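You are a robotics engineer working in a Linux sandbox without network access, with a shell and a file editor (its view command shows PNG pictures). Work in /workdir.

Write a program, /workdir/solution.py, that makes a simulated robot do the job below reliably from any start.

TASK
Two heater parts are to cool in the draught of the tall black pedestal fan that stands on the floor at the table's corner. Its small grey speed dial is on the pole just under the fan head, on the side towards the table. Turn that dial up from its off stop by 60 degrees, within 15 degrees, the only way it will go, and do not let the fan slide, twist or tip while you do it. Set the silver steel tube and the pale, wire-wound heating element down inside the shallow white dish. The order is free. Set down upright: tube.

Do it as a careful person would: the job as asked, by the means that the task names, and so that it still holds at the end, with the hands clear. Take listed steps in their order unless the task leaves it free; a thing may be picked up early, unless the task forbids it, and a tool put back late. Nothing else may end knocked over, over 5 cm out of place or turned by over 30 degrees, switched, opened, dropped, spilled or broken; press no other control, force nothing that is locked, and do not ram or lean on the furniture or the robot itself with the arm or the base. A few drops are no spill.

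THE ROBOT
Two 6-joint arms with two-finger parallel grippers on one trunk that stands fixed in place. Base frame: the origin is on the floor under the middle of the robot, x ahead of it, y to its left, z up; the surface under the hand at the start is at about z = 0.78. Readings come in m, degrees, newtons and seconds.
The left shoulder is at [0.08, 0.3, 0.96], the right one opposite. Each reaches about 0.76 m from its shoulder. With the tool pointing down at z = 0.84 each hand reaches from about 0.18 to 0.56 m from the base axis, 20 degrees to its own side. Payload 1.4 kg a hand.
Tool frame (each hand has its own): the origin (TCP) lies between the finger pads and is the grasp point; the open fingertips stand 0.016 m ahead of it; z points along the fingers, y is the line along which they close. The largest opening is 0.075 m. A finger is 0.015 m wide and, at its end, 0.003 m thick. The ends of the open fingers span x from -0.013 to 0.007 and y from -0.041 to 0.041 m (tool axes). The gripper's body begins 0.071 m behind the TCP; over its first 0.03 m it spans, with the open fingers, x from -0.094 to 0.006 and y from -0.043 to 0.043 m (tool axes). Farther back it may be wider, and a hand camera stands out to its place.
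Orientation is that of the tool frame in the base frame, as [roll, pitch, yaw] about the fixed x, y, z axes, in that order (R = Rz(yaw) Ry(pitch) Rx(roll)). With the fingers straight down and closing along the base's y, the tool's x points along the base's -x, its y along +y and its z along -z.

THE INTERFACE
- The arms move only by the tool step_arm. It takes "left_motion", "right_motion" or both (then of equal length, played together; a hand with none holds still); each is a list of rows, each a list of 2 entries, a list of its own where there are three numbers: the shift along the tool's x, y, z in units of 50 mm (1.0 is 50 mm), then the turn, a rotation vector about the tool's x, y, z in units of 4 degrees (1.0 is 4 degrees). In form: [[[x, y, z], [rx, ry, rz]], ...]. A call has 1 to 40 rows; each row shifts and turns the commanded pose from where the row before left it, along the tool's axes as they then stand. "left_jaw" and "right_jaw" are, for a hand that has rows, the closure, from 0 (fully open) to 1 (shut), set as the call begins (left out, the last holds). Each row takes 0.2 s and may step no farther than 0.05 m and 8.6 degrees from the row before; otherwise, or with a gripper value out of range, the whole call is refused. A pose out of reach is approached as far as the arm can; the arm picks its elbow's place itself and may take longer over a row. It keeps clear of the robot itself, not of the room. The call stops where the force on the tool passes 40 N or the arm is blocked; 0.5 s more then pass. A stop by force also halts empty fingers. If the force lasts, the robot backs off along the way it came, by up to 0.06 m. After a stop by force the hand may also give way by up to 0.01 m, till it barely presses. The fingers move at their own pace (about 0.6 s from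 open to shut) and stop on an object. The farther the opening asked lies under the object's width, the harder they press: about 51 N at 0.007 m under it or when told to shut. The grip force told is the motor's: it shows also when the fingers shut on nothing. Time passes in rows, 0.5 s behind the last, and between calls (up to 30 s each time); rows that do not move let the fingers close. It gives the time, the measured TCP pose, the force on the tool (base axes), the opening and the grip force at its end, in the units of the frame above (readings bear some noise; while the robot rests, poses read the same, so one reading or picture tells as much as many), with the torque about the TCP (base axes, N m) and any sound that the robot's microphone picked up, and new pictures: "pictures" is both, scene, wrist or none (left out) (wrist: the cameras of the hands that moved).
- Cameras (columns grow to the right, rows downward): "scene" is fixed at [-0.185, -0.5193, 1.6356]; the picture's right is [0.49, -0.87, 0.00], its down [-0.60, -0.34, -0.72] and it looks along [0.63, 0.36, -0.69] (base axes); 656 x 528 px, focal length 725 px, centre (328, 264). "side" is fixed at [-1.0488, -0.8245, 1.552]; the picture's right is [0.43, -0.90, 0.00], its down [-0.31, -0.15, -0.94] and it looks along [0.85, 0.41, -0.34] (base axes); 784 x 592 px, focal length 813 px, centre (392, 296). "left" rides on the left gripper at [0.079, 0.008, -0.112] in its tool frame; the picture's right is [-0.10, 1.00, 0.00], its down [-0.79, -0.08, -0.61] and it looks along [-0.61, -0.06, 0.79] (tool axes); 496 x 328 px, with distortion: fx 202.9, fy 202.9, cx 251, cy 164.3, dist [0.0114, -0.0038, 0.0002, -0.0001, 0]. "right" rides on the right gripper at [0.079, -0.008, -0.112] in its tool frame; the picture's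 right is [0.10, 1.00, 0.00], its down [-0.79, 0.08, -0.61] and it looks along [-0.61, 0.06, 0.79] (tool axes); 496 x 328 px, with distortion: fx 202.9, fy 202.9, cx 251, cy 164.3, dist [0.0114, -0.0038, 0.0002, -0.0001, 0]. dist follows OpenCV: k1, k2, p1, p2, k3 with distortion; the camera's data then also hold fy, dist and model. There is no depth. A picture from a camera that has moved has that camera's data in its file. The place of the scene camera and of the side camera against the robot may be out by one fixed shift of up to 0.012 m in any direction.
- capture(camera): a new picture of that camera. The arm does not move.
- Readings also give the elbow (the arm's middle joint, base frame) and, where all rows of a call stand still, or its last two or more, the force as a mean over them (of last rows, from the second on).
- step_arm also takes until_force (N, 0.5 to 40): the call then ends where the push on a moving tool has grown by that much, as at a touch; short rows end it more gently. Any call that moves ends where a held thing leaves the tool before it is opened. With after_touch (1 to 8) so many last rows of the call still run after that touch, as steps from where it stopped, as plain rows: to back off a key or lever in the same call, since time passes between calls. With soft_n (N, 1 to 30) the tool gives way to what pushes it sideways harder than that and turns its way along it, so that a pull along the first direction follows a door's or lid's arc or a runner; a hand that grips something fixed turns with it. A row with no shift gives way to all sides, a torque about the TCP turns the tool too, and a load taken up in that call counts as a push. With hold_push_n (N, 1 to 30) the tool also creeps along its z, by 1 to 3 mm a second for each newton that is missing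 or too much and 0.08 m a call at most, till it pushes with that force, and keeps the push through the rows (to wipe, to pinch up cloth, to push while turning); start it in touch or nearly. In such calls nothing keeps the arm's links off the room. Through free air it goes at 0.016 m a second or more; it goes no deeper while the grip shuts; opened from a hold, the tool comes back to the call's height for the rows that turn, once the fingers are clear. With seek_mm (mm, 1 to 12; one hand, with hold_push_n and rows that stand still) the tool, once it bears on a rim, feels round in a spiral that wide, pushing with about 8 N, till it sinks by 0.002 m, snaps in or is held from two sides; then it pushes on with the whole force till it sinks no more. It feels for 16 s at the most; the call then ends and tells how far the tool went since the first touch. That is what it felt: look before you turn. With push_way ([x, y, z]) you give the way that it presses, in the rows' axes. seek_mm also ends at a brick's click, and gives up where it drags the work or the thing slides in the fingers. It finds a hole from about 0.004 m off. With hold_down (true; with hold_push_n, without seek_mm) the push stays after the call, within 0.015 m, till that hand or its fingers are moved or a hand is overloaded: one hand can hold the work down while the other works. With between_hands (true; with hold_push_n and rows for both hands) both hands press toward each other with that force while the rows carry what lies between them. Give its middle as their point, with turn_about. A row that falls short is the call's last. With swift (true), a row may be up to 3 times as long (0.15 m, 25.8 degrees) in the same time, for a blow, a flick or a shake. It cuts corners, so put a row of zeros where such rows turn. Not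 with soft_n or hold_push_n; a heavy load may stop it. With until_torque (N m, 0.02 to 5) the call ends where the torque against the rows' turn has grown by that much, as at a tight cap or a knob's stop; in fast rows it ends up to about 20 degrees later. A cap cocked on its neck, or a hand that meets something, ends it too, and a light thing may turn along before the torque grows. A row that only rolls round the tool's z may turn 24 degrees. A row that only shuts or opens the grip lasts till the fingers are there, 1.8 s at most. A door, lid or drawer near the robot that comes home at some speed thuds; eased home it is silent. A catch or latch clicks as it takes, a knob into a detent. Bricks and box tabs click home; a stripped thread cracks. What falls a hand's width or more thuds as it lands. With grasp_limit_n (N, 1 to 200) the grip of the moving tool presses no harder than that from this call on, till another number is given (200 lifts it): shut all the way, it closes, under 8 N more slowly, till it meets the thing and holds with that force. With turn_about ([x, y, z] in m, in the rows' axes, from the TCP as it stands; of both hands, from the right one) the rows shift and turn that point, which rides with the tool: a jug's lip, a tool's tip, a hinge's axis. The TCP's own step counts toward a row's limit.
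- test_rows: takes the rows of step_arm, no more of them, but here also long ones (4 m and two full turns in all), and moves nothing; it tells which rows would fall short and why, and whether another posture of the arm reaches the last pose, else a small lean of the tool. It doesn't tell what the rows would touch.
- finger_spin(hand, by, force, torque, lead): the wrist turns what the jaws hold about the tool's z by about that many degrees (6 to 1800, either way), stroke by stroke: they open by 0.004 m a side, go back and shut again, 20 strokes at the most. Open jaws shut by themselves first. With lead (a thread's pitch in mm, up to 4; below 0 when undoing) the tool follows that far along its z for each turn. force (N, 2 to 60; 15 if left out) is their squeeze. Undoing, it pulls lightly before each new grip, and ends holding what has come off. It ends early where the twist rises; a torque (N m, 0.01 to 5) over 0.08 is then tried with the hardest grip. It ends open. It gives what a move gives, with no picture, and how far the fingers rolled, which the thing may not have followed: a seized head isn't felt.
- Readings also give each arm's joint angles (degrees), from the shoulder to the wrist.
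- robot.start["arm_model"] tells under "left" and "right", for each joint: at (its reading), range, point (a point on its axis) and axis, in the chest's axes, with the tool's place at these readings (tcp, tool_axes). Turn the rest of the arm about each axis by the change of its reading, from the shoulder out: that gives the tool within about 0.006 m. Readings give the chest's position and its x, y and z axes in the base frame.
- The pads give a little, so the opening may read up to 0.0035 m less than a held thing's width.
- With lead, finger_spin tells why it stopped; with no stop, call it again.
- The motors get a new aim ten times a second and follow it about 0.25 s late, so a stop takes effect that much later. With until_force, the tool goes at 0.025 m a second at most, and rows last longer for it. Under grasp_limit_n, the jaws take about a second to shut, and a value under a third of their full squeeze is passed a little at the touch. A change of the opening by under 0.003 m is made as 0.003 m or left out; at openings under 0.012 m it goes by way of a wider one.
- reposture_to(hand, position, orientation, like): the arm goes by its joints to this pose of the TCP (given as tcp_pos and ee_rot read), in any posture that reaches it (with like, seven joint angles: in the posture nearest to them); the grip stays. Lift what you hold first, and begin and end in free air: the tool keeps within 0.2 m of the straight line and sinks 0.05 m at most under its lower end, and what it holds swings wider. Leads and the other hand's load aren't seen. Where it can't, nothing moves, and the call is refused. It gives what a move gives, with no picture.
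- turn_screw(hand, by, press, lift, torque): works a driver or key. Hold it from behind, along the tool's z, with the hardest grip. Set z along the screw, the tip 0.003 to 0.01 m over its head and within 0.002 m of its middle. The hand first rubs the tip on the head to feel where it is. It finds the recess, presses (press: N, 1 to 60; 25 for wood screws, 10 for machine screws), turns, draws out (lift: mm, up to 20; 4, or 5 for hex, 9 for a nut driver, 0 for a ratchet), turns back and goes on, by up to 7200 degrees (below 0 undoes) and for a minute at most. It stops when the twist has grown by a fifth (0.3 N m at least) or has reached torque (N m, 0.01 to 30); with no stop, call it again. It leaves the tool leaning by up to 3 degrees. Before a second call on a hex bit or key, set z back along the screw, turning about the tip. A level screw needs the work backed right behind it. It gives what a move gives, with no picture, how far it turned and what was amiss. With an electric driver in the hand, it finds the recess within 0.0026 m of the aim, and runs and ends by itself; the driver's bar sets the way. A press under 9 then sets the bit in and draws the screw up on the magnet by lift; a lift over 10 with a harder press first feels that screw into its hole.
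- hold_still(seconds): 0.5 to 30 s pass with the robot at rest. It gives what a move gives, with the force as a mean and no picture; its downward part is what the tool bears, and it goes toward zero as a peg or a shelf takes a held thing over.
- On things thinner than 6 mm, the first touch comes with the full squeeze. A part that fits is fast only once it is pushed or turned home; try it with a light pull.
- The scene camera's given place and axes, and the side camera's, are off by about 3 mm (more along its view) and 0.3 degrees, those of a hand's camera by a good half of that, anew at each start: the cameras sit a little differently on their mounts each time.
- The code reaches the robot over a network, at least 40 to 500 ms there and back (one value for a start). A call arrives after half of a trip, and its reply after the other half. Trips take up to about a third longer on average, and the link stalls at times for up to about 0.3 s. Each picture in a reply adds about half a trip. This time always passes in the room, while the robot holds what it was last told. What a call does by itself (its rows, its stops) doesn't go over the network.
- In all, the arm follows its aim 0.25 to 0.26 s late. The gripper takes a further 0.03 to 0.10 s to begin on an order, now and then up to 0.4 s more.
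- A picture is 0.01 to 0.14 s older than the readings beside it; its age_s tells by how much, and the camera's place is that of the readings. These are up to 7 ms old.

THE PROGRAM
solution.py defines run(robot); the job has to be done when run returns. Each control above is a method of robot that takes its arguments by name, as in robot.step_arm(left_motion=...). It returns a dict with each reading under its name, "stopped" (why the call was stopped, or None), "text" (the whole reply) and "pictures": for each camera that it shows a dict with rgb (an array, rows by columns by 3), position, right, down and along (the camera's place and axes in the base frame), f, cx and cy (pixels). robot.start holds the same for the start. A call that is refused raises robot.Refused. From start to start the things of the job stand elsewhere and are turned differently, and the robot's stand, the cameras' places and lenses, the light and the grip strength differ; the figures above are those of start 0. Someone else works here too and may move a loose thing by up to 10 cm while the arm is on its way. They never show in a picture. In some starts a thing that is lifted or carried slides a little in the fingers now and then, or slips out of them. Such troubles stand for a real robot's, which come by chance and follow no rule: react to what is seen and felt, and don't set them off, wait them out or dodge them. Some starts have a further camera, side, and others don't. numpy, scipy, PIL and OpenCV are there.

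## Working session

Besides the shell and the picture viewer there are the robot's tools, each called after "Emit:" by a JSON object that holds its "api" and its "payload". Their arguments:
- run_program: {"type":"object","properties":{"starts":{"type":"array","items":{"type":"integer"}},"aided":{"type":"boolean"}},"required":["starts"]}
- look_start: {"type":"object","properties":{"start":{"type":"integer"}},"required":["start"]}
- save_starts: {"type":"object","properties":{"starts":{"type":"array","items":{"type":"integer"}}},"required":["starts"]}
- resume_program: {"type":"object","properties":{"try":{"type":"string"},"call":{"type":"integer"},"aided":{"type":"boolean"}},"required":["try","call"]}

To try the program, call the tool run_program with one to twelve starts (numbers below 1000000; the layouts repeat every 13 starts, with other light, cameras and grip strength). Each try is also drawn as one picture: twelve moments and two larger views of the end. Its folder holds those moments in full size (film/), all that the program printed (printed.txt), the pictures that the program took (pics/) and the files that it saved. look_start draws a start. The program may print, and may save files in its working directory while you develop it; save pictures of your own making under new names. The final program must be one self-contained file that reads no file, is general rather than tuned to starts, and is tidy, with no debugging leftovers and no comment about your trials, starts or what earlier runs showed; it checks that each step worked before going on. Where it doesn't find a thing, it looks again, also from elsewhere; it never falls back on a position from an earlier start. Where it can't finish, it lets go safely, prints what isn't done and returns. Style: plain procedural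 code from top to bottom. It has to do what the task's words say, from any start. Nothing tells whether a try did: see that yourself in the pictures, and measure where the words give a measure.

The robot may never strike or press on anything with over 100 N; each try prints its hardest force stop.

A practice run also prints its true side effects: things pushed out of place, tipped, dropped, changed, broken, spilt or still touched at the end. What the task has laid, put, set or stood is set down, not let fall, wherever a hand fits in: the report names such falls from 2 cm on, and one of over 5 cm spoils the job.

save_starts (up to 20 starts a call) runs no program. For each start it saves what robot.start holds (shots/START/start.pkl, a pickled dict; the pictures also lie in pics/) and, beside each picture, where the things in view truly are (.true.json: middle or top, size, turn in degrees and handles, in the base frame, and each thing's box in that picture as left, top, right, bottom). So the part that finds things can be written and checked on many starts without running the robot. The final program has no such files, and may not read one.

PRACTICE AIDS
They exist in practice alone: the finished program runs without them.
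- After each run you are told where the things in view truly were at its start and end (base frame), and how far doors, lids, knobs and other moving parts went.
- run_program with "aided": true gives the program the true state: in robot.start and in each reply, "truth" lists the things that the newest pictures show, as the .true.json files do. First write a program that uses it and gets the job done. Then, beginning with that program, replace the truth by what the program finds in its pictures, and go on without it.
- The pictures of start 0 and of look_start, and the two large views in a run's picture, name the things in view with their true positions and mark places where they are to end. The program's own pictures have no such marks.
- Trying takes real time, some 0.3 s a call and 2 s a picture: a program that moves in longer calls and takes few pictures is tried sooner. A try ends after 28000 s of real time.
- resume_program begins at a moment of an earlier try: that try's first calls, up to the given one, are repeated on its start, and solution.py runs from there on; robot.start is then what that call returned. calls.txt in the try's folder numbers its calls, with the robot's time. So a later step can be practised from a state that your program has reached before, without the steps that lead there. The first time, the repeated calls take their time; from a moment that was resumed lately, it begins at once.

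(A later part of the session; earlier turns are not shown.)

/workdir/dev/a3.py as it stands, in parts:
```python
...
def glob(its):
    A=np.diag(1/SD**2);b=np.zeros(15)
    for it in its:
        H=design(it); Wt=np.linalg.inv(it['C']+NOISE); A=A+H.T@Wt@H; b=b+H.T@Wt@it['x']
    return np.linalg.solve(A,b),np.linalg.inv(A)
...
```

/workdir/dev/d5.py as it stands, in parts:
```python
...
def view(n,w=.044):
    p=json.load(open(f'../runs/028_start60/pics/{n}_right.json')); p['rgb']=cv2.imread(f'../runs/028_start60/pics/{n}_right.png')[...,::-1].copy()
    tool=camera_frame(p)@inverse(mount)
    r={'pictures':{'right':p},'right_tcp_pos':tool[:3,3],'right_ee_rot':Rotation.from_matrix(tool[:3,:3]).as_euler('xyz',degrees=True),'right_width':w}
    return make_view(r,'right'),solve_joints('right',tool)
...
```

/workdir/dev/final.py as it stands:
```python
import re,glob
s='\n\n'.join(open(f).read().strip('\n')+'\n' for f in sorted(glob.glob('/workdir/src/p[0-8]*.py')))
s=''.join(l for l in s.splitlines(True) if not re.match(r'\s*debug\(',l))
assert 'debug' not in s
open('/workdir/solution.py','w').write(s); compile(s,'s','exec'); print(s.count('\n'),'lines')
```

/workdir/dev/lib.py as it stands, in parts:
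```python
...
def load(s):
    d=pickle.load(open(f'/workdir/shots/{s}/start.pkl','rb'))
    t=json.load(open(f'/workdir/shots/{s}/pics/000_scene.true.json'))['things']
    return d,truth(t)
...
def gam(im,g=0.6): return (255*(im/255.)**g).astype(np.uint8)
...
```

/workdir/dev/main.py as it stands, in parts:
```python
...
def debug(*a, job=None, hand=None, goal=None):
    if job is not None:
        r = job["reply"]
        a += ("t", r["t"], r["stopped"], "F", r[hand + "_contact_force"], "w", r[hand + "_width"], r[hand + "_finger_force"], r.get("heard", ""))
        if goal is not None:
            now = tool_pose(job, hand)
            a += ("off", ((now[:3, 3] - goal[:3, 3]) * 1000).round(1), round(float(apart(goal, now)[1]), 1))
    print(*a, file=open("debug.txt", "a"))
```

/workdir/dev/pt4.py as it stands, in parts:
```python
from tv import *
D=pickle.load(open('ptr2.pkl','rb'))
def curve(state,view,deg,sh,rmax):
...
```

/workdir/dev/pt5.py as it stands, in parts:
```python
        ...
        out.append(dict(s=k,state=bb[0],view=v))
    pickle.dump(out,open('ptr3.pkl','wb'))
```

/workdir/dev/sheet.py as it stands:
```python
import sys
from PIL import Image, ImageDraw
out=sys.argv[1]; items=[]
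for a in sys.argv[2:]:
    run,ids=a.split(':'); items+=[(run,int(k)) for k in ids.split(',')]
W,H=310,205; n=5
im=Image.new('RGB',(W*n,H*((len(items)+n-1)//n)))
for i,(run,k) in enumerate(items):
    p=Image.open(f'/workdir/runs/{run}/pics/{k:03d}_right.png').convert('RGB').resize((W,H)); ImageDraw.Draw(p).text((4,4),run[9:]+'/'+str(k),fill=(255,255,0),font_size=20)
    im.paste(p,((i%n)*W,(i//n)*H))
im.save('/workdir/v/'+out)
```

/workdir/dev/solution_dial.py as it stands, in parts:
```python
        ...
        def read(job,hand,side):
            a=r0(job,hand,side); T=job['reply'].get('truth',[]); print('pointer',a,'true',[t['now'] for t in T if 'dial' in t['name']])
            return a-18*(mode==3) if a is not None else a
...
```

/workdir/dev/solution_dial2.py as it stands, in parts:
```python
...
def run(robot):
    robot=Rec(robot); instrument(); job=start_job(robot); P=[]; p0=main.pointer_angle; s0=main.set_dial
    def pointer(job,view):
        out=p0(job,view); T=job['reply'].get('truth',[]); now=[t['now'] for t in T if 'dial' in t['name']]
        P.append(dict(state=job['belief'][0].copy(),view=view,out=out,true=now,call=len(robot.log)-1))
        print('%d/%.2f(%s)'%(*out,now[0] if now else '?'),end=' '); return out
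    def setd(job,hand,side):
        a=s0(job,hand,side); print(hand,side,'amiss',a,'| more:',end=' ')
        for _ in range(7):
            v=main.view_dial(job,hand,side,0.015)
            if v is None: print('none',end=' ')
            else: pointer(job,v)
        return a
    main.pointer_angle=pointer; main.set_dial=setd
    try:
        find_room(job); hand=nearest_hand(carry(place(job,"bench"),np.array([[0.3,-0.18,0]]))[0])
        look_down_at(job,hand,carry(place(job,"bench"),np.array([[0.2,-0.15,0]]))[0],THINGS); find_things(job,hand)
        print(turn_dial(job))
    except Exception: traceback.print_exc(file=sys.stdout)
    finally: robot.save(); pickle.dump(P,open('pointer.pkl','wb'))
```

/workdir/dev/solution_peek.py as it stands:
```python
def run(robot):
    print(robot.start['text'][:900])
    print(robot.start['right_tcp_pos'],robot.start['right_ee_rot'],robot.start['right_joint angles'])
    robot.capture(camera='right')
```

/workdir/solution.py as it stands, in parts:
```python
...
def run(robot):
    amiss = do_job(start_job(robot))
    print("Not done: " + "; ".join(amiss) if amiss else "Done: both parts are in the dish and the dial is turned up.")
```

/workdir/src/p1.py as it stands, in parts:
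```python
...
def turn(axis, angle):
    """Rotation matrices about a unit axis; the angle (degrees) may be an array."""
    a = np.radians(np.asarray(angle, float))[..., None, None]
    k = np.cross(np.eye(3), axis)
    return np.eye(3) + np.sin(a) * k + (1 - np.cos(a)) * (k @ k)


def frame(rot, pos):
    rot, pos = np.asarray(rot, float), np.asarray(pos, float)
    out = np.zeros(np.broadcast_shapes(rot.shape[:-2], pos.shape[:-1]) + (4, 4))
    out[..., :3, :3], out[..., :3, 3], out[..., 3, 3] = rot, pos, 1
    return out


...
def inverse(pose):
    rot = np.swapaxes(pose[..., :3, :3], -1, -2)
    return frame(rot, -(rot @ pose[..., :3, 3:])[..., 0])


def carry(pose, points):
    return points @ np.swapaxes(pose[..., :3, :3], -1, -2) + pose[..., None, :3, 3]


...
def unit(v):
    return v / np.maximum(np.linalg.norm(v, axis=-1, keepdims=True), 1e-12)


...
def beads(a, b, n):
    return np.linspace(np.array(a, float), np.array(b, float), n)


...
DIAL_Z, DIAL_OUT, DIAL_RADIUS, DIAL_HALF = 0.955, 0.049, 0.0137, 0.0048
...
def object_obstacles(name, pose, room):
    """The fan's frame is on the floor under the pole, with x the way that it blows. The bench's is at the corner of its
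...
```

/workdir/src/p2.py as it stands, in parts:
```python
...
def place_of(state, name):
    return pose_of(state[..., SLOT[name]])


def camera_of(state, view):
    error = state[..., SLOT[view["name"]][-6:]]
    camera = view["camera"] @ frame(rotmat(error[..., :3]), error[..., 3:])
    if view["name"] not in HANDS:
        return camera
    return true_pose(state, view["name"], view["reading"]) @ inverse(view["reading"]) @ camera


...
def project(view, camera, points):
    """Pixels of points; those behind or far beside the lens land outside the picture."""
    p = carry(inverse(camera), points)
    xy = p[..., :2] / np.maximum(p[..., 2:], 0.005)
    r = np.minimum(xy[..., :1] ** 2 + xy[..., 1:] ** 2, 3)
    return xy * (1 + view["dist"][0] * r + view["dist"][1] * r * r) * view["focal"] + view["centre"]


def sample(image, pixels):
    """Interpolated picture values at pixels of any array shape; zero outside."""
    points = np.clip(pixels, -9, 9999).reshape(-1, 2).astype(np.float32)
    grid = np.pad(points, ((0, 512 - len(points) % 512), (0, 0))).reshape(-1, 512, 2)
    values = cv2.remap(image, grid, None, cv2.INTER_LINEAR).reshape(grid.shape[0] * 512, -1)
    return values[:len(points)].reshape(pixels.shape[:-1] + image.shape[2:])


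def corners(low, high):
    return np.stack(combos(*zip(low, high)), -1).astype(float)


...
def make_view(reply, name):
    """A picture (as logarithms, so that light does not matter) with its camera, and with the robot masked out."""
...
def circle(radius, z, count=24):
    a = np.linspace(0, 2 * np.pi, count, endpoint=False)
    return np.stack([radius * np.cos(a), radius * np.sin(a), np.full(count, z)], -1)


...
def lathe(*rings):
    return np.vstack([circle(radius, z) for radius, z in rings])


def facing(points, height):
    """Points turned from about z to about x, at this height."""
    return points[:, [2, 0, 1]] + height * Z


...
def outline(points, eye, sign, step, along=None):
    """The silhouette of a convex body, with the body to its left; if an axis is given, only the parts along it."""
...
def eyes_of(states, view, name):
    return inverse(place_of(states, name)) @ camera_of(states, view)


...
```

```bash
cd /workdir/dev; cat > pt6.py <<'E'
from tv import *
import glob
D=[]
for f in sorted(glob.glob('../runs/063_*/pointer.pkl')):
    P=pickle.load(open(f,'rb')); L=pickle.load(open(f.replace('pointer','log'),'rb'))
    for p in P: D.append(dict(s=f[-15:-12],state=p['state'],view=p['view'],true=60))
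    i0=P[0]['call']-1; hand=P[0]['view']['name']
    F=[np.linalg.norm(r[hand+'_contact_force']) for n,k,r in L[i0:]]
    dial=[np.linalg.norm(np.array(t['centre'])-np.array([t for t in L[0][2]['truth'] if 'dial' in t['name']][0]['centre'])) for n,k,r in L for t in r.get('truth',[]) if 'dial' in t['name']]
    print(f[-15:-12],'max force in views %.1f'%max(F),'max dial shift mm %.1f'%(1000*max(dial)), 'lost' in open(f.replace('pointer.pkl','debug.txt')).read())
for d,t in zip(pickle.load(open('ptr3.pkl','rb')),(0,60,120,120,120,60,60)): D.append({**d,'true':t})
for d in pickle.load(open('ptr2.pkl','rb')): D.append({**d,'true':None})
def curve(state,view,mode):
    eye, face = eyes_of(state, view, "fan"), DIAL_OUT + DIAL_HALF + 0.0011
    disc = project(view, eye, facing(lathe(*[(r, face) for r in np.linspace(0.002, 0.0075, 12)]), DIAL_Z))
    angles, line = np.arange(-15, 196), beads([face, -0.002, 0], [face, -0.0105, 0], 12)
    lines = project(view, eye, carry(frame(turn(X, -angles), DIAL_Z * Z), line))
    patterns = np.exp(-((disc - lines[:, :, None]) ** 2).sum(-1) / 2).sum(1)
    u, v = (disc - disc.mean(0)).T
    shading = np.linalg.qr(np.transpose([u ** i * v ** j for i in range(5) for j in range(5 - i)]))[0]
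    seen, patterns = (unit(a - a @ shading @ shading.T) for a in (sample(view["image"], disc).mean(-1), patterns))
    c=patterns@seen
    if mode=='abs': c=np.abs(c)
    return angles[c.argmax()],c.max()*sample(view["free"], disc).min()
for mode in ('plain','abs'):
    R=[(d['s'],d['true'],*curve(d['state'],d['view'],mode)) for d in D if d['true'] is not None]
    bad=[(s,t,int(a),round(float(c),2)) for s,t,a,c in R if abs(a-t)>=13]
    print(mode,len(R),'accepted',sum(c>.65 for *_,c in R),'bad',bad)
E
python pt6.py
```

```text
113 max force in views 8.7 max dial shift mm 0.0 False
117 max force in views 8.3 max dial shift mm 0.0 False
118 max force in views 7.1 max dial shift mm 0.0 False
119 max force in views 9.5 max dial shift mm 0.0 False
122 max force in views 12.4 max dial shift mm 0.0 False
123 max force in views 5.2 max dial shift mm 0.0 False
124 max force in views 11.7 max dial shift mm 0.0 False
128 max force in views 6.2 max dial shift mm 0.0 False
plain 75 accepted 61 bad [('113', 60, -6, 0.41), ('113', 60, -7, 0.39), ('113', 60, -5, 0.6), ('113', 60, 7, 0.51), ('113', 60, -9, 0.45), ('113', 60, 7, 0.54), ('118', 60, 190, 0.41), (117, 60, -5, 0.55), (161, 120, 172, 0.32), (204, 60, -5, 0.5)]
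abs 75 accepted 71 bad [('113', 60, 33, 0.74), ('113', 60, 35, 0.72), ('113', 60, 35, 0.81), ('113', 60, 44, 0.83), ('113', 60, 34, 0.71), ('113', 60, 39, 0.79), ('118', 60, 7, 0.46), ('122', 60, 32, 0.67), ('124', 60, 24, 0.58), (117, 60, 34, 0.81), (158, 120, 139, 0.58), (204, 60, 42, 0.92)]
```

```bash
cd /workdir/dev; cat > pt7.py <<'E'
from tv import *
ims=[]
def draw(view,state):
    im=cv2.resize(gam(np.clip(np.exp(view['image'])-10,0,255)[:,:,::-1],0.55),None,fx=1.5,fy=1.5,interpolation=cv2.INTER_CUBIC)
    cam=camera_of(state,view)
    for shape,pose,half,room in object_obstacles('fan',place_of(state,'fan'),0):
        if shape=='cage': continue
        if shape=='block': pts=corners(-half-room,half+room)
        else:
            lo=max(-half[2],0.85-pose[2,3]) if half[2]>.3 else -half[2]-room
            pts=lathe((half[0]+room,lo),(half[0]+room,half[2]+room))
        e=outline(pts,(inverse(pose)@cam)[:3,3],0,0.003)
        for p in project(view,cam,carry(pose,e[:,:3])): cv2.circle(im,(p*1.5).round().astype(int).tolist(),1,(0,255,255),-1)
    return im
for s,i in ((122,1),(124,0),(123,2),(117,3)):
    p=pickle.load(open(f'../runs/063_start{s}/pointer.pkl','rb'))[i]
    if len(ims)<2: ims.append(draw(p['view'],p['state']))
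    else:
        L=pickle.load(open(f'../runs/063_start{s}/log.pkl','rb'))
        R=[r for n,k,r in L[:p['call']] if 'right' in r.get('pictures',{})]
        r=[r for r in R if np.linalg.norm(np.array(r['right_tcp_pos'])-carry(place_of(p['state'],'fan'),np.array([[.05,0,.955]]))[0])<.1 and abs(abs(r['right_ee_rot'][0])-90)<25 and abs(r['right_ee_rot'][1])<15][0]
        ims.append(draw(make_view(r,'right'),p['state']))
cv2.imwrite('../v/model.png',np.vstack([np.hstack(ims[:2]),np.hstack(ims[2:])]))
E
python pt7.py
```

```text
(no output)
```

View /workdir/v/model.png

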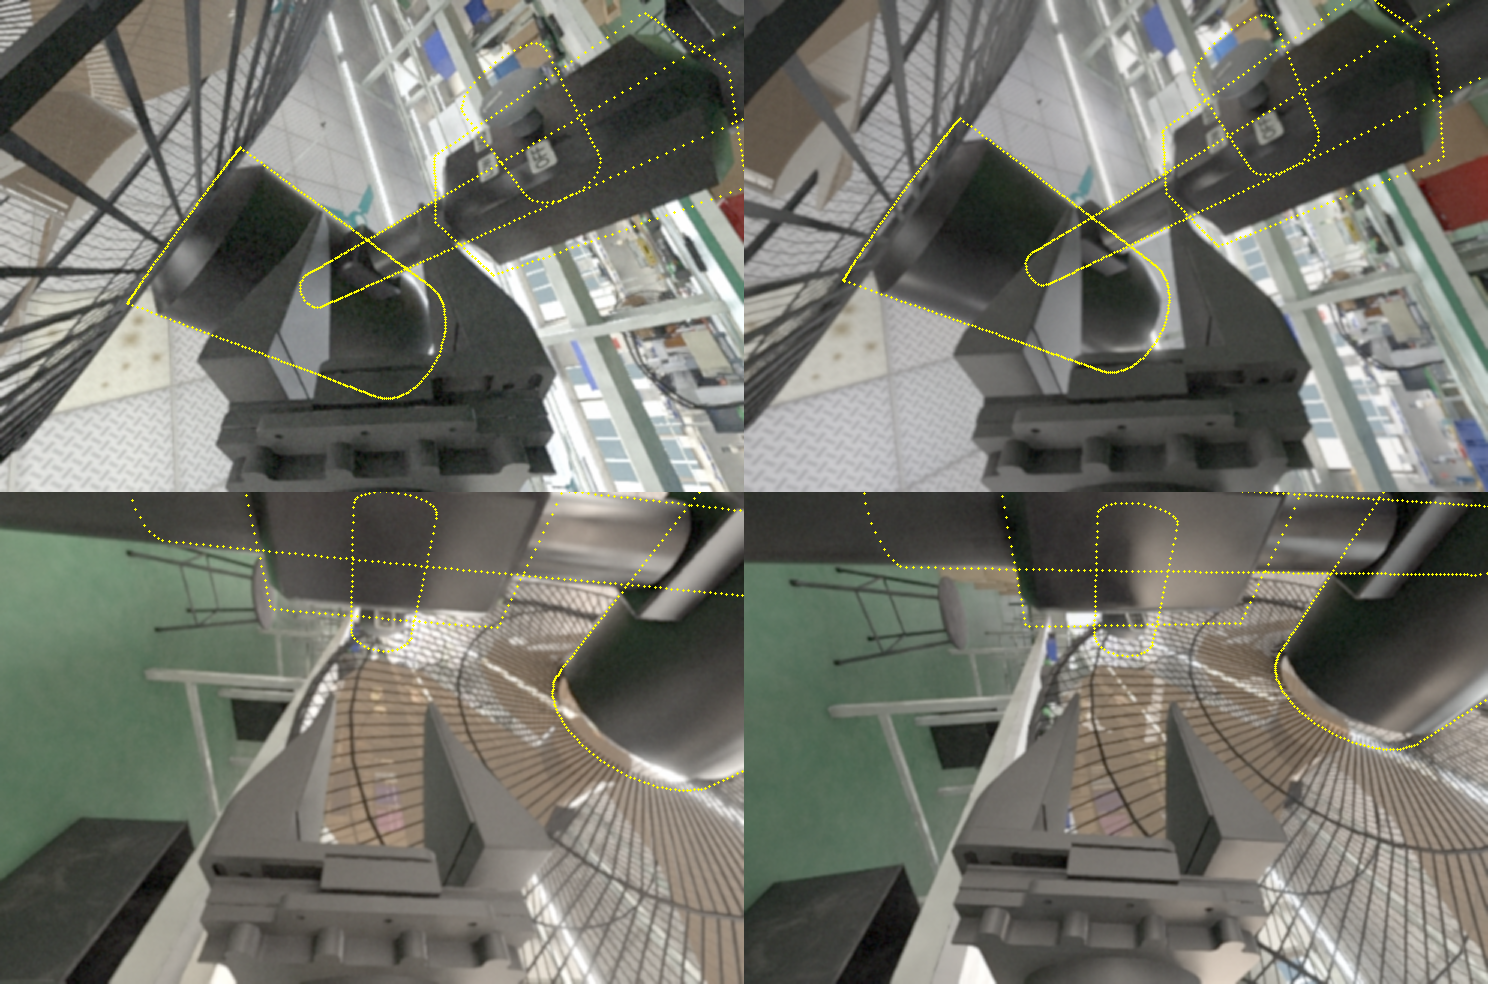

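```bash
cd /workdir/dev; python final.py; cd ..; awk 'length>125' solution.py | wc -l; diff final_046.py solution.py; cp solution.py final_064.py; rm -rf src_064; cp -r src src_064
```

```text
1736 lines
0
198a199
>         dial = "dial", *rod(pose @ frame(turn(Y, 90), DIAL_Z * Z), DIAL_RADIUS, 0, DIAL_OUT + DIAL_HALF, room + 0.005)[1:]
200c201
<                 rod(head, 0.0675, -0.115, 0.12, room), cage]
---
>                 rod(head, 0.0675, -0.115, 0.12, room), cage, dial]
256c257
<         depth = half[2] if shape == "rod" else np.interp(radius, [0.145, 0.235, 0.29], [0.08, 0.062, 0.02])
---
>         depth = np.interp(radius, [0.145, 0.235, 0.29], [0.08, 0.062, 0.02]) if shape == "cage" else half[2]
629c630
<         shades = [obstacle for obstacle in shades if obstacle[0] != "cage"]
---
>         shades = [obstacle for obstacle in shades if obstacle[0] not in ("cage", "dial")]
887c888
< def leeway(job, hand, poses, opening):
---
> def leeway(job, hand, poses, opening, apart_from=None):
890a892
>     obstacles = [obstacle for obstacle in surroundings(job, hand, 0) if obstacle[0] != apart_from]
892c894
<         free[margin > 4] = clearance(hand, q[margin > 4], opening, surroundings(job, hand, 0), load_of(job))
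---
>         free[margin > 4] = clearance(hand, q[margin > 4], opening, obstacles, load_of(job))
1290c1292,1293
< DIAL_TURN, DETENT_PITCH, DIAL_STROKE, DIAL_OPENING, DIAL_GRIP_FORCE = 60, 60, 22, 0.044, 50
---
> DIAL_TURN, DETENT_PITCH, DIAL_STROKE, POINTER_DOUBT = 60, 60, 22, 13
> DIAL_OPENING, DIAL_GRIP_FORCE = 0.044, 50
1303c1306
<     free, q = leeway(job, hand, poses, DIAL_OPENING)
---
>     free, q = leeway(job, hand, poses, DIAL_OPENING, apart_from="dial")
1349,1351c1352,1355
< def read_dial(job, hand, side):
<     """The dial's angle as its pointer shows it, or None."""
<     for _ in range(6):
---
> def read_dial(job, hand, side, expected):
>     """The dial's angle as its pointer shows it, or None. An angle far from the expected one has to be seen twice."""
>     angles = [expected]
>     for _ in range(8):
1353,1355c1357,1359
<         if view is not None:
<             angle, sureness = pointer_angle(job, view)
<             if sureness > 0.55:
---
>         angle, sureness = (0, 0) if view is None else pointer_angle(job, view)
>         if sureness > 0.65:
>             if any(abs(angle - other) < POINTER_DOUBT for other in angles):
1356a1361
>             angles.append(angle)
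1389,1390c1394,1395
<     """Each round aims a little beyond the setting, to be sure of its detent. After a click, the pointer only has to
<     tell which detent the dial is in. Returns what is amiss, or None."""
---
>     """Each round aims a little beyond the setting, to be sure of its detent. A click tells the angle more exactly than
>     the pointer does, so it counts unless the pointer is clearly elsewhere. Returns what is amiss, or None."""
1394,1396c1399,1404
<         made = stroke_dial(job, hand, side, DIAL_TURN - angle + 5 * np.sign(DIAL_TURN - angle))
<         seen = read_dial(job, hand, side)
<         if seen is None and not job["clicked"]:
---
>         expected = angle + stroke_dial(job, hand, side, DIAL_TURN - angle + 5 * np.sign(DIAL_TURN - angle))
>         detent = DETENT_PITCH * round(expected / DETENT_PITCH) if job["clicked"] else None
>         angle = read_dial(job, hand, side, expected if detent is None else detent)
>         if detent is not None and (angle is None or abs(angle - detent) < POINTER_DOUBT):
>             angle = detent
>         if angle is None:
1398,1400d1405
<         angle = angle + made if seen is None else seen
<         if job["clicked"]:
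<             angle = DETENT_PITCH * round(angle / DETENT_PITCH)
```

Emit:
{"api": "run_program", "payload": {"starts": [129,130,131,132,133,134,135,136,137,138,139,140]}}

```text
start 129: the program ran to its end; ended at 268 s after 101 calls; force stops 0; side effects: none; picture: runs/064_start129/film.png
truly, at the start (base frame, m): second line fan speed dial middle [0.773, 0.31, 0.955], turned to 0.0 degrees (shut 0.0, open 180.0); returned heating element middle [0.562, -0.087, 0.795], turned -167.0 degrees; counting dish top [0.76, -0.25, 0.784], turned -99.0 degrees; sample heater tube middle [0.531, -0.153, 0.827], turned -27.0 degrees; counting dish middle [0.76, -0.25, 0.797], turned -99.0 degrees
truly, at the end (base frame, m): second line fan speed dial middle [0.773, 0.31, 0.955], turned to 59.9 degrees (shut 0.0, open 180.0); returned heating element middle [0.755, -0.288, 0.799], turned 170.0 degrees; counting dish top [0.76, -0.25, 0.784], turned -99.0 degrees; sample heater tube middle [0.762, -0.208, 0.831], turned 8.0 degrees; counting dish middle [0.76, -0.25, 0.797], turned -99.0 degrees
truly, parts that move: second line fan speed dial turns from 0 (shut) to 180 (open) degrees: 0 at the start, 0 to 60.7 on the way, 59.9 at the end; second line fan head turns from -12 (shut) to 16 (open) degrees: 0.1 at the start, 0.1 to 0.7 on the way, 0.7 at the end; second line fan rotor turns from 0 (shut) to 360 (open) degrees: -0 at the start, -0 to 146452 on the way, 146452 at the end
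Done: both parts are in the dish and the dial is turned up.

start 130: the program ran to its end; ended at 304 s after 105 calls; force stops 0; side effects: none; picture: runs/064_start130/film.png
truly, at the start (base frame, m): second line fan speed dial middle [0.623, 0.11, 0.955], turned to 0.0 degrees (shut 0.0, open 180.0); returned heating element middle [0.329, -0.287, 0.795], turned 2.0 degrees; counting dish top [0.539, -0.433, 0.784], turned 97.0 degrees; sample heater tube middle [0.292, -0.361, 0.827], turned 96.0 degrees; counting dish middle [0.539, -0.433, 0.797], turned 97.0 degrees
truly, at the end (base frame, m): second line fan speed dial middle [0.623, 0.11, 0.955], turned to 59.9 degrees (shut 0.0, open 180.0); returned heating element middle [0.543, -0.444, 0.799], turned -125.0 degrees; counting dish top [0.539, -0.433, 0.784], turned 97.0 degrees; sample heater tube middle [0.508, -0.39, 0.831], turned 170.0 degrees; counting dish middle [0.539, -0.433, 0.797], turned 97.0 degrees
truly, parts that move: second line fan speed dial turns from 0 (shut) to 180 (open) degrees: 0 at the start, 0 to 59.9 on the way, 59.9 at the end; second line fan rotor turns from 0 (shut) to 360 (open) degrees: -0 at the start, -0 to 155816 on the way, 155816 at the end; second line fan head turns from -12 (shut) to 16 (open) degrees: 0.1 at the start, 0.1 to 0.8 on the way, 0.8 at the end
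Done: both parts are in the dish and the dial is turned up.

start 131: the program ran to its end; ended at 638 s after 210 calls; force stops 0; side effects: none; picture: runs/064_start131/film.png
truly, at the start (base frame, m): second line fan speed dial middle [0.573, 0.01, 0.955], turned to 0.0 degrees (shut 0.0, open 180.0); returned heating element middle [0.319, -0.424, 0.795], turned 7.0 degrees; counting dish top [0.752, -0.483, 0.784], turned 166.0 degrees; sample heater tube middle [0.421, -0.545, 0.827], turned -158.0 degrees; counting dish middle [0.752, -0.483, 0.797], turned 166.0 degrees
truly, at the end (base frame, m): second line fan speed dial middle [0.573, 0.01, 0.955], turned to 60.1 degrees (shut 0.0, open 180.0); returned heating element middle [0.747, -0.461, 0.799], turned -13.0 degrees; counting dish top [0.752, -0.483, 0.784], turned 166.0 degrees; sample heater tube middle [0.747, -0.514, 0.831], turned 176.0 degrees; counting dish middle [0.752, -0.483, 0.797], turned 166.0 degrees
truly, parts that move: second line fan speed dial turns from 0 (shut) to 180 (open) degrees: 0 at the start, 0 to 60.5 on the way, 60.1 at the end; second line fan rotor turns from 0 (shut) to 360 (open) degrees: -0 at the start, -0 to 184484 on the way, 184484 at the end; second line fan head turns from -12 (shut) to 16 (open) degrees: 0.1 at the start, 0.1 to 0.8 on the way, 0.8 at the end
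Done: both parts are in the dish and the dial is turned up.

start 132: the program ran to its end; ended at 293 s after 100 calls; force stops 0; side effects: none; picture: runs/064_start132/film.png
truly, at the start (base frame, m): second line fan speed dial middle [0.573, 0.11, 0.955], turned to 0.0 degrees (shut 0.0, open 180.0); returned heating element middle [0.354, -0.353, 0.795], turned 135.0 degrees; counting dish top [0.599, -0.406, 0.784], turned -97.0 degrees; sample heater tube middle [0.459, -0.402, 0.827], turned -125.0 degrees; counting dish middle [0.599, -0.406, 0.797], turned -97.0 degrees
truly, at the end (base frame, m): second line fan speed dial middle [0.573, 0.11, 0.955], turned to 60.2 degrees (shut 0.0, open 180.0); returned heating element middle [0.605, -0.378, 0.799], turned 138.0 degrees; counting dish top [0.599, -0.406, 0.784], turned -97.0 degrees; sample heater tube middle [0.579, -0.442, 0.831], turned -12.0 degrees; counting dish middle [0.599, -0.406, 0.797], turned -97.0 degrees; second line fan rotor middle [0.651, -0.024, 1.166], turned to 224827.0 degrees (shut 0.0, open 360.0); second line fan head middle [0.641, -0.008, 1.167], turned to 1.0 degrees (shut -12.0, open 16.0)
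truly, parts that move: second line fan speed dial turns from 0 (shut) to 180 (open) degrees: 0 at the start, 0 to 60.7 on the way, 60.2 at the end; second line fan rotor turns from 0 (shut) to 360 (open) degrees: -0 at the start, -0 to 224827 on the way, 224827 at the end; second line fan head turns from -12 (shut) to 16 (open) degrees: 0.1 at the start, 0.1 to 1 on the way, 1 at the end
Done: both parts are in the dish and the dial is turned up.

start 133: the program ran to its end; ended at 319 s after 115 calls; force stops 0; side effects: none; picture: runs/064_start133/film.png
truly, at the start (base frame, m): second line fan speed dial middle [0.623, 0.16, 0.955], turned to 0.0 degrees (shut 0.0, open 180.0); returned heating element middle [0.313, -0.29, 0.795], turned -155.0 degrees; counting dish top [0.57, -0.314, 0.784], turned 52.0 degrees; sample heater tube middle [0.41, -0.373, 0.827], turned -169.0 degrees; counting dish middle [0.57, -0.314, 0.797], turned 52.0 degrees
truly, at the end (base frame, m): second line fan speed dial middle [0.623, 0.16, 0.955], turned to 59.8 degrees (shut 0.0, open 180.0); returned heating element middle [0.552, -0.341, 0.799], turned 168.0 degrees; counting dish top [0.57, -0.314, 0.784], turned 52.0 degrees; sample heater tube middle [0.585, -0.272, 0.831], turned -54.0 degrees; counting dish middle [0.57, -0.314, 0.797], turned 52.0 degrees
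truly, parts that move: second line fan speed dial turns from 0 (shut) to 180 (open) degrees: 0 at the start, 0 to 59.8 on the way, 59.8 at the end; second line fan rotor turns from 0 (shut) to 360 (open) degrees: -0 at the start, -0 to 187991 on the way, 187991 at the end; second line fan head turns from -12 (shut) to 16 (open) degrees: 0.1 at the start, 0.1 to 0.7 on the way, 0.7 at the end
Done: both parts are in the dish and the dial is turned up.

start 134: the program ran to its end; ended at 304 s after 105 calls; force stops 0; side effects: none; picture: runs/064_start134/film.png
truly, at the start (base frame, m): second line fan speed dial middle [0.623, 0.06, 0.955], turned to 0.0 degrees (shut 0.0, open 180.0); returned heating element middle [0.613, -0.339, 0.795], turned -10.0 degrees; counting dish top [0.672, -0.492, 0.784], turned -92.0 degrees; sample heater tube middle [0.441, -0.475, 0.827], turned 76.0 degrees; counting dish middle [0.672, -0.492, 0.797], turned -92.0 degrees
truly, at the end (base frame, m): second line fan speed dial middle [0.623, 0.06, 0.955], turned to 60.0 degrees (shut 0.0, open 180.0); returned heating element middle [0.679, -0.47, 0.799], turned -39.0 degrees; counting dish top [0.672, -0.492, 0.784], turned -92.0 degrees; sample heater tube middle [0.657, -0.534, 0.831], turned 157.0 degrees; counting dish middle [0.672, -0.492, 0.797], turned -92.0 degrees
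truly, parts that move: second line fan speed dial turns from 0 (shut) to 180 (open) degrees: 0 at the start, 0 to 60 on the way, 60 at the end; second line fan rotor turns from 0 (shut) to 360 (open) degrees: -0 at the start, -0 to 198344 on the way, 198344 at the end; second line fan head turns from -12 (shut) to 16 (open) degrees: 0.1 at the start, 0.1 to 0.7 on the way, 0.7 at the end
Done: both parts are in the dish and the dial is turned up.

start 135: the program ran to its end; ended at 380 s after 127 calls; force stops 0; side effects: none; picture: runs/064_start135/film.png
truly, at the start (base frame, m): second line fan speed dial middle [0.773, 0.31, 0.955], turned to 0.0 degrees (shut 0.0, open 180.0); returned heating element middle [0.595, -0.252, 0.795], turned 42.0 degrees; counting dish top [0.755, -0.187, 0.784], turned -105.0 degrees; sample heater tube middle [0.451, -0.307, 0.827], turned -74.0 degrees; counting dish middle [0.755, -0.187, 0.797], turned -105.0 degrees
truly, at the end (base frame, m): second line fan speed dial middle [0.773, 0.31, 0.955], turned to 60.0 degrees (shut 0.0, open 180.0); returned heating element middle [0.745, -0.222, 0.799], turned -4.0 degrees; counting dish top [0.755, -0.187, 0.784], turned -105.0 degrees; sample heater tube middle [0.747, -0.14, 0.831], turned -8.0 degrees; counting dish middle [0.755, -0.187, 0.797], turned -105.0 degrees
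truly, parts that move: second line fan speed dial turns from 0 (shut) to 180 (open) degrees: 0 at the start, 0 to 60 on the way, 60 at the end; second line fan head turns from -12 (shut) to 16 (open) degrees: 0.1 at the start, 0.1 to 0.9 on the way, 0.9 at the end; second line fan rotor turns from 0 (shut) to 360 (open) degrees: -0 at the start, -0 to 185887 on the way, 185887 at the end
Done: both parts are in the dish and the dial is turned up.

start 136: the program ran to its end; ended at 286 s after 107 calls; force stops 0; side effects: none; picture: runs/064_start136/film.png
truly, at the start (base frame, m): second line fan speed dial middle [0.624, -0.469, 0.955], turned to 0.0 degrees (shut 0.0, open 180.0); returned heating element middle [0.189, -0.627, 0.795], turned 18.0 degrees; counting dish top [0.339, -0.817, 0.784], turned -134.0 degrees; sample heater tube middle [0.134, -0.554, 0.827], turned -130.0 degrees; counting dish middle [0.339, -0.817, 0.797], turned -134.0 degrees
truly, at the end (base frame, m): second line fan speed dial middle [0.624, -0.469, 0.955], turned to 60.0 degrees (shut 0.0, open 180.0); returned heating element middle [0.364, -0.794, 0.799], turned 136.0 degrees; counting dish top [0.339, -0.817, 0.784], turned -134.0 degrees; sample heater tube middle [0.284, -0.837, 0.831], turned -45.0 degrees; counting dish middle [0.339, -0.817, 0.797], turned -134.0 degrees
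truly, parts that move: second line fan speed dial turns from 0 (shut) to 180 (open) degrees: 0 at the start, 0 to 61.7 on the way, 60 at the end; second line fan rotor turns from 0 (shut) to 360 (open) degrees: -0 at the start, -0 to 206883 on the way, 206883 at the end; second line fan head turns from -12 (shut) to 16 (open) degrees: 0.1 at the start, 0.1 to 0.9 on the way, 0.9 at the end
Done: both parts are in the dish and the dial is turned up.

start 137: the program ran to its end; ended at 263 s after 101 calls; force stops 0; side effects: none; picture: runs/064_start137/film.png
truly, at the start (base frame, m): second line fan speed dial middle [0.723, 0.16, 0.955], turned to 0.0 degrees (shut 0.0, open 180.0); returned heating element middle [0.564, -0.289, 0.795], turned 65.0 degrees; counting dish top [0.752, -0.4, 0.784], turned 34.0 degrees; sample heater tube middle [0.477, -0.392, 0.827], turned -32.0 degrees; counting dish middle [0.752, -0.4, 0.797], turned 34.0 degrees
truly, at the end (base frame, m): second line fan speed dial middle [0.723, 0.16, 0.955], turned to 60.1 degrees (shut 0.0, open 180.0); returned heating element middle [0.74, -0.413, 0.799], turned -13.0 degrees; counting dish top [0.752, -0.4, 0.784], turned 34.0 degrees; sample heater tube middle [0.775, -0.359, 0.831], turned 22.0 degrees; counting dish middle [0.752, -0.4, 0.797], turned 34.0 degrees
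truly, parts that move: second line fan speed dial turns from 0 (shut) to 180 (open) degrees: 0 at the start, 0 to 60.4 on the way, 60.1 at the end; second line fan head turns from -12 (shut) to 16 (open) degrees: 0.1 at the start, 0.1 to 0.6 on the way, 0.6 at the end; second line fan rotor turns from 0 (shut) to 360 (open) degrees: -0 at the start, -0 to 118484 on the way, 118484 at the end
Done: both parts are in the dish and the dial is turned up.

start 138: the program ran to its end; ended at 338 s after 122 calls; force stops 0; side effects: none; picture: runs/064_start138/film.png
truly, at the start (base frame, m): second line fan speed dial middle [0.673, 0.16, 0.955], turned to 0.0 degrees (shut 0.0, open 180.0); returned heating element middle [0.357, -0.251, 0.795], turned -175.0 degrees; counting dish top [0.61, -0.414, 0.784], turned 179.0 degrees; sample heater tube middle [0.386, -0.435, 0.827], turned -140.0 degrees; counting dish middle [0.61, -0.414, 0.797], turned 179.0 degrees
truly, at the end (base frame, m): second line fan speed dial middle [0.674, 0.159, 0.955], turned to 59.9 degrees (shut 0.0, open 180.0); returned heating element middle [0.585, -0.417, 0.799], turned 131.0 degrees; counting dish top [0.608, -0.417, 0.784], turned 179.0 degrees; sample heater tube middle [0.658, -0.394, 0.831], turned -50.0 degrees; counting dish middle [0.608, -0.417, 0.797], turned 179.0 degrees
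truly, parts that move: second line fan speed dial turns from 0 (shut) to 180 (open) degrees: 0 at the start, 0 to 59.9 on the way, 59.9 at the end; second line fan rotor turns from 0 (shut) to 360 (open) degrees: -0 at the start, -0 to 317935 on the way, 317935 at the end; second line fan head turns from -12 (shut) to 16 (open) degrees: 0.1 at the start, 0.1 to 1.3 on the way, 1.3 at the end
Done: both parts are in the dish and the dial is turned up.

start 139: the program ran to its end; ended at 276 s after 105 calls; force stops 0; side effects: none; picture: runs/064_start139/film.png
truly, at the start (base frame, m): second line fan speed dial middle [0.623, 0.06, 0.955], turned to 0.0 degrees (shut 0.0, open 180.0); returned heating element middle [0.436, -0.337, 0.795], turned 13.0 degrees; counting dish top [0.619, -0.423, 0.784], turned -120.0 degrees; sample heater tube middle [0.472, -0.46, 0.827], turned 127.0 degrees; counting dish middle [0.619, -0.423, 0.797], turned -120.0 degrees
truly, at the end (base frame, m): second line fan speed dial middle [0.623, 0.06, 0.955], turned to 60.1 degrees (shut 0.0, open 180.0); returned heating element middle [0.638, -0.401, 0.799], turned -30.0 degrees; counting dish top [0.619, -0.423, 0.784], turned -120.0 degrees; sample heater tube middle [0.588, -0.447, 0.831], turned 128.0 degrees; counting dish middle [0.619, -0.423, 0.797], turned -120.0 degrees
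truly, parts that move: second line fan speed dial turns from 0 (shut) to 180 (open) degrees: 0 at the start, 0 to 61.3 on the way, 60.1 at the end; second line fan rotor turns from 0 (shut) to 360 (open) degrees: -0 at the start, -0 to 190796 on the way, 190796 at the end; second line fan head turns from -12 (shut) to 16 (open) degrees: 0.1 at the start, 0.1 to 0.8 on the way, 0.8 at the end
Done: both parts are in the dish and the dial is turned up.

start 140: the program ran to its end; ended at 283 s after 103 calls; force stops 0; side effects: none; picture: runs/064_start140/film.png
truly, at the start (base frame, m): second line fan speed dial middle [0.623, 0.16, 0.955], turned to 0.0 degrees (shut 0.0, open 180.0); returned heating element middle [0.348, -0.253, 0.795], turned 82.0 degrees; counting dish top [0.553, -0.425, 0.784], turned 8.0 degrees; sample heater tube middle [0.517, -0.268, 0.827], turned -56.0 degrees; counting dish middle [0.553, -0.425, 0.797], turned 8.0 degrees
truly, at the end (base frame, m): second line fan speed dial middle [0.623, 0.16, 0.955], turned to 60.1 degrees (shut 0.0, open 180.0); returned heating element middle [0.533, -0.431, 0.799], turned -38.0 degrees; counting dish top [0.553, -0.425, 0.784], turned 8.0 degrees; sample heater tube middle [0.597, -0.396, 0.831], turned 4.0 degrees; counting dish middle [0.553, -0.425, 0.797], turned 8.0 degrees
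truly, parts that move: second line fan speed dial turns from 0 (shut) to 180 (open) degrees: 0 at the start, 0 to 60.6 on the way, 60.1 at the end; second line fan rotor turns from 0 (shut) to 360 (open) degrees: -0 at the start, -0 to 137748 on the way, 137748 at the end; second line fan head turns from -12 (shut) to 16 (open) degrees: 0.1 at the start, 0.1 to 0.7 on the way, 0.7 at the end
Done: both parts are in the dish and the dial is turned up.
```

```bash
cd /workdir; cmp solution.py final_064.py && echo same; python - <<'E'
import glob,re,subprocess
for s in (131,138,133,135):
    ids=[int(re.findall(r'(\d+)_right',f)[0]) for f in sorted(glob.glob(f'runs/064_start{s}/pics/*_right.png'))]
    print(s,len(ids),ids)
    subprocess.run(['python','dev/sheet.py',f's{s}.png',f'064_start{s}:'+','.join(map(str,ids[1:41]))])
E
awk '{printf "%s:%s ", $1,$2}' runs/064_start138/calls.txt
```

```text
same
131 54 [0, 7, 10, 14, 17, 25, 28, 30, 34, 37, 41, 43, 48, 50, 60, 65, 69, 72, 77, 79, 89, 93, 96, 98, 103, 105, 108, 110, 112, 114, 117, 119, 123, 125, 129, 131, 140, 145, 147, 150, 154, 156, 160, 162, 166, 169, 178, 183, 186, 188, 190, 192, 228, 233]
138 24 [0, 6, 10, 13, 19, 22, 33, 40, 44, 47, 52, 54, 64, 70, 75, 78, 80, 82, 120, 122, 124, 127, 141, 146]
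133 24 [0, 7, 11, 15, 23, 26, 30, 33, 38, 40, 51, 57, 60, 63, 68, 70, 80, 86, 90, 92, 94, 97, 131, 136]
135 21 [0, 8, 12, 15, 21, 24, 35, 41, 45, 48, 53, 55, 64, 70, 73, 76, 80, 82, 93, 99, 150]
1:15.5 2:16.4 3:51.1 4:52.1 5:62.1 6:67.1 7:68.1 8:71.1 9:72.1 10:75.0 11:78.6 12:81.3 13:82.3 14:88.6 15:89.6 16:93.0 17:94.7 18:96.2 19:97.8 20:99.4 21:101.0 22:102.6 23:103.6 24:104.6 25:107.5 26:110.3 27:111.9 28:117.9 29:118.9 30:123.5 31:130.9 32:131.9 33:135.0 34:136.4 35:137.4 36:140.2 37:143.6 38:146.2 39:147.1 40:153.1 41:154.1 42:157.5 43:159.1 44:160.7 45:162.2 46:163.8 47:165.4 48:167.0 49:168.0 50:169.0 51:171.9 52:174.7 53:176.5 54:181.4 55:182.4 56:186.6 57:192.8 58:198.6 59:199.6 60:206.8 61:207.8 62:210.5 63:211.5 64:214.0 65:215.0 66:217.9 67:219.1 68:220.3 69:221.6 70:222.8 71:224.0 72:225.2 73:226.7 74:228.3 75:231.3 76:232.7 77:234.1 78:235.5 79:238.0 80:239.2 81:240.4 82:241.6 83:242.7 84:243.9 85:245.1 86:246.2 87:247.8 88:250.9 89:252.5 90:254.1 91:255.4 92:258.0 93:259.7 94:261.8 95:263.4 96:266.4 97:273.0 98:274.0 99:281.7 100:282.7 101:285.4 102:286.4 103:288.9 104:289.9 105:291.6 106:293.0 107:294.5 108:297.1 109:298.3 110:299.4 111:300.6 112:301.8 113:303.1 114:304.7 115:307.5 116:314.8 117:315.8 118:319.4 119:327.1 120:331.5 121:332.5 122:338.2 
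```

View /workdir/v/s138.png

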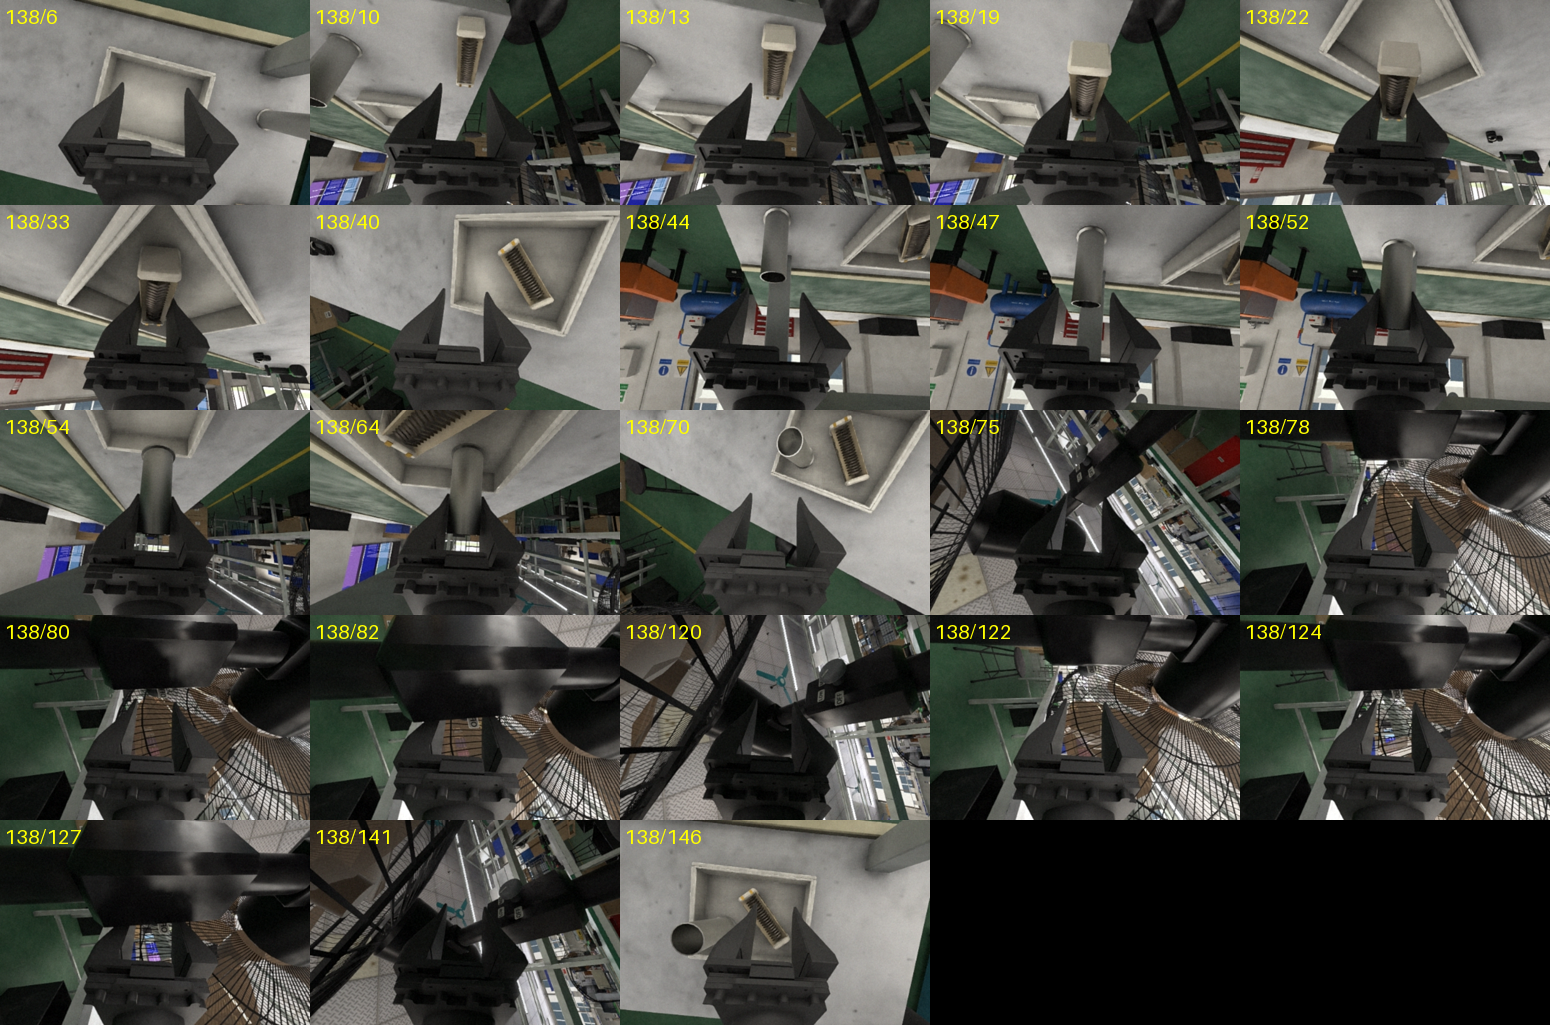

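```bash
cd /workdir; cat > solution.py <<'E'
def run(robot):
    r=robot.start
    print({k:r[k] for k in r if k.startswith('right') and 'elbow' not in k and 'allow' not in k or k in('t','stopped','heard')})
E
cp solution.py dev/solution_peek.py
```

```text
(no output)
```

Emit:
{"api": "resume_program", "payload": {"try": "064_start138", "call": 86}}

```text
start 138: the program ran to its end; ended at 246 s after 0 calls; force stops 0; side effects: fan second speed is still touched; fan second head is still touched; picture: runs/065_start138/film.png
truly, at the start (base frame, m): second line fan speed dial middle [0.673, 0.16, 0.955], turned to 0.0 degrees (shut 0.0, open 180.0); returned heating element middle [0.357, -0.251, 0.795], turned -175.0 degrees; counting dish top [0.61, -0.414, 0.784], turned 179.0 degrees; sample heater tube middle [0.386, -0.435, 0.827], turned -140.0 degrees; counting dish middle [0.61, -0.414, 0.797], turned 179.0 degrees
truly, at the end (base frame, m): second line fan speed dial middle [0.673, 0.16, 0.955], turned to 41.2 degrees (shut 0.0, open 180.0); returned heating element middle [0.585, -0.417, 0.799], turned 131.0 degrees; counting dish top [0.608, -0.417, 0.784], turned 179.0 degrees; sample heater tube middle [0.658, -0.394, 0.831], turned -50.0 degrees; second line fan head middle [0.741, 0.042, 1.169], turned to 0.4 degrees (shut -12.0, open 16.0); second line fan rotor middle [0.75, 0.026, 1.169], turned to 16892.6 degrees (shut 0.0, open 360.0)
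truly, parts that move: second line fan speed dial turns from 0 (shut) to 180 (open) degrees: 0 at the start, 0 to 41.2 on the way, 41.2 at the end; second line fan rotor turns from 0 (shut) to 360 (open) degrees: -0 at the start, -0 to 16892.6 on the way, 16892.6 at the end; second line fan head turns from -12 (shut) to 16 (open) degrees: 0.1 at the start, 0.1 to 0.4 on the way, 0.4 at the end
{'stopped': None, 't': 246.2, 'right_tcp_pos': [0.6806, 0.1498, 0.9598], 'right_ee_rot': [99.5, 1.3, 105.2], 'right_contact_force': [12.7, 7.6, -1.6], 'right_ft_torque': [-0.38, -0.18, -0.06], 'right_width': 0.0264, 'right_finger_force': 42.8, 'right_joint angles': [37.6, 74.6, 0.0, 35.7, -10.1, 112.4, 92.6]}
```

Emit:
{"api": "resume_program", "payload": {"try": "064_start138", "call": 91}}

```text
start 138: the program ran to its end; ended at 256 s after 0 calls; force stops 0; side effects: none; picture: runs/066_start138/film.png
truly, at the start (base frame, m): second line fan speed dial middle [0.673, 0.16, 0.955], turned to 0.0 degrees (shut 0.0, open 180.0); returned heating element middle [0.357, -0.251, 0.795], turned -175.0 degrees; counting dish top [0.61, -0.414, 0.784], turned 179.0 degrees; sample heater tube middle [0.386, -0.435, 0.827], turned -140.0 degrees; counting dish middle [0.61, -0.414, 0.797], turned 179.0 degrees
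truly, at the end (base frame, m): second line fan speed dial middle [0.673, 0.16, 0.955], turned to 38.9 degrees (shut 0.0, open 180.0); returned heating element middle [0.585, -0.417, 0.799], turned 131.0 degrees; counting dish top [0.608, -0.417, 0.784], turned 179.0 degrees; sample heater tube middle [0.658, -0.394, 0.831], turned -50.0 degrees; second line fan head middle [0.741, 0.042, 1.168], turned to 0.5 degrees (shut -12.0, open 16.0); second line fan rotor middle [0.75, 0.026, 1.168], turned to 54760.1 degrees (shut 0.0, open 360.0)
truly, parts that move: second line fan speed dial turns from 0 (shut) to 180 (open) degrees: 0 at the start, 0 to 41.2 on the way, 38.9 at the end; second line fan head turns from -12 (shut) to 16 (open) degrees: 0.4 at the start, 0.4 to 0.5 on the way, 0.5 at the end; second line fan rotor turns from 0 (shut) to 360 (open) degrees: 16356.4 at the start, 16356.4 to 54760.1 on the way, 54760.1 at the end
{'stopped': None, 't': 255.4, 'right_tcp_pos': [0.6789, 0.1477, 0.951], 'right_ee_rot': [79.8, -5.1, 104.3], 'right_contact_force': [-1.8, -2.3, -0.3], 'right_ft_torque': [-0.02, -0.05, 0.03], 'right_width': 0.0436, 'right_finger_force': 0.1, 'right_joint angles': [38.0, 86.2, 0.0, 34.8, -42.1, 114.2, 90.5]}
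```

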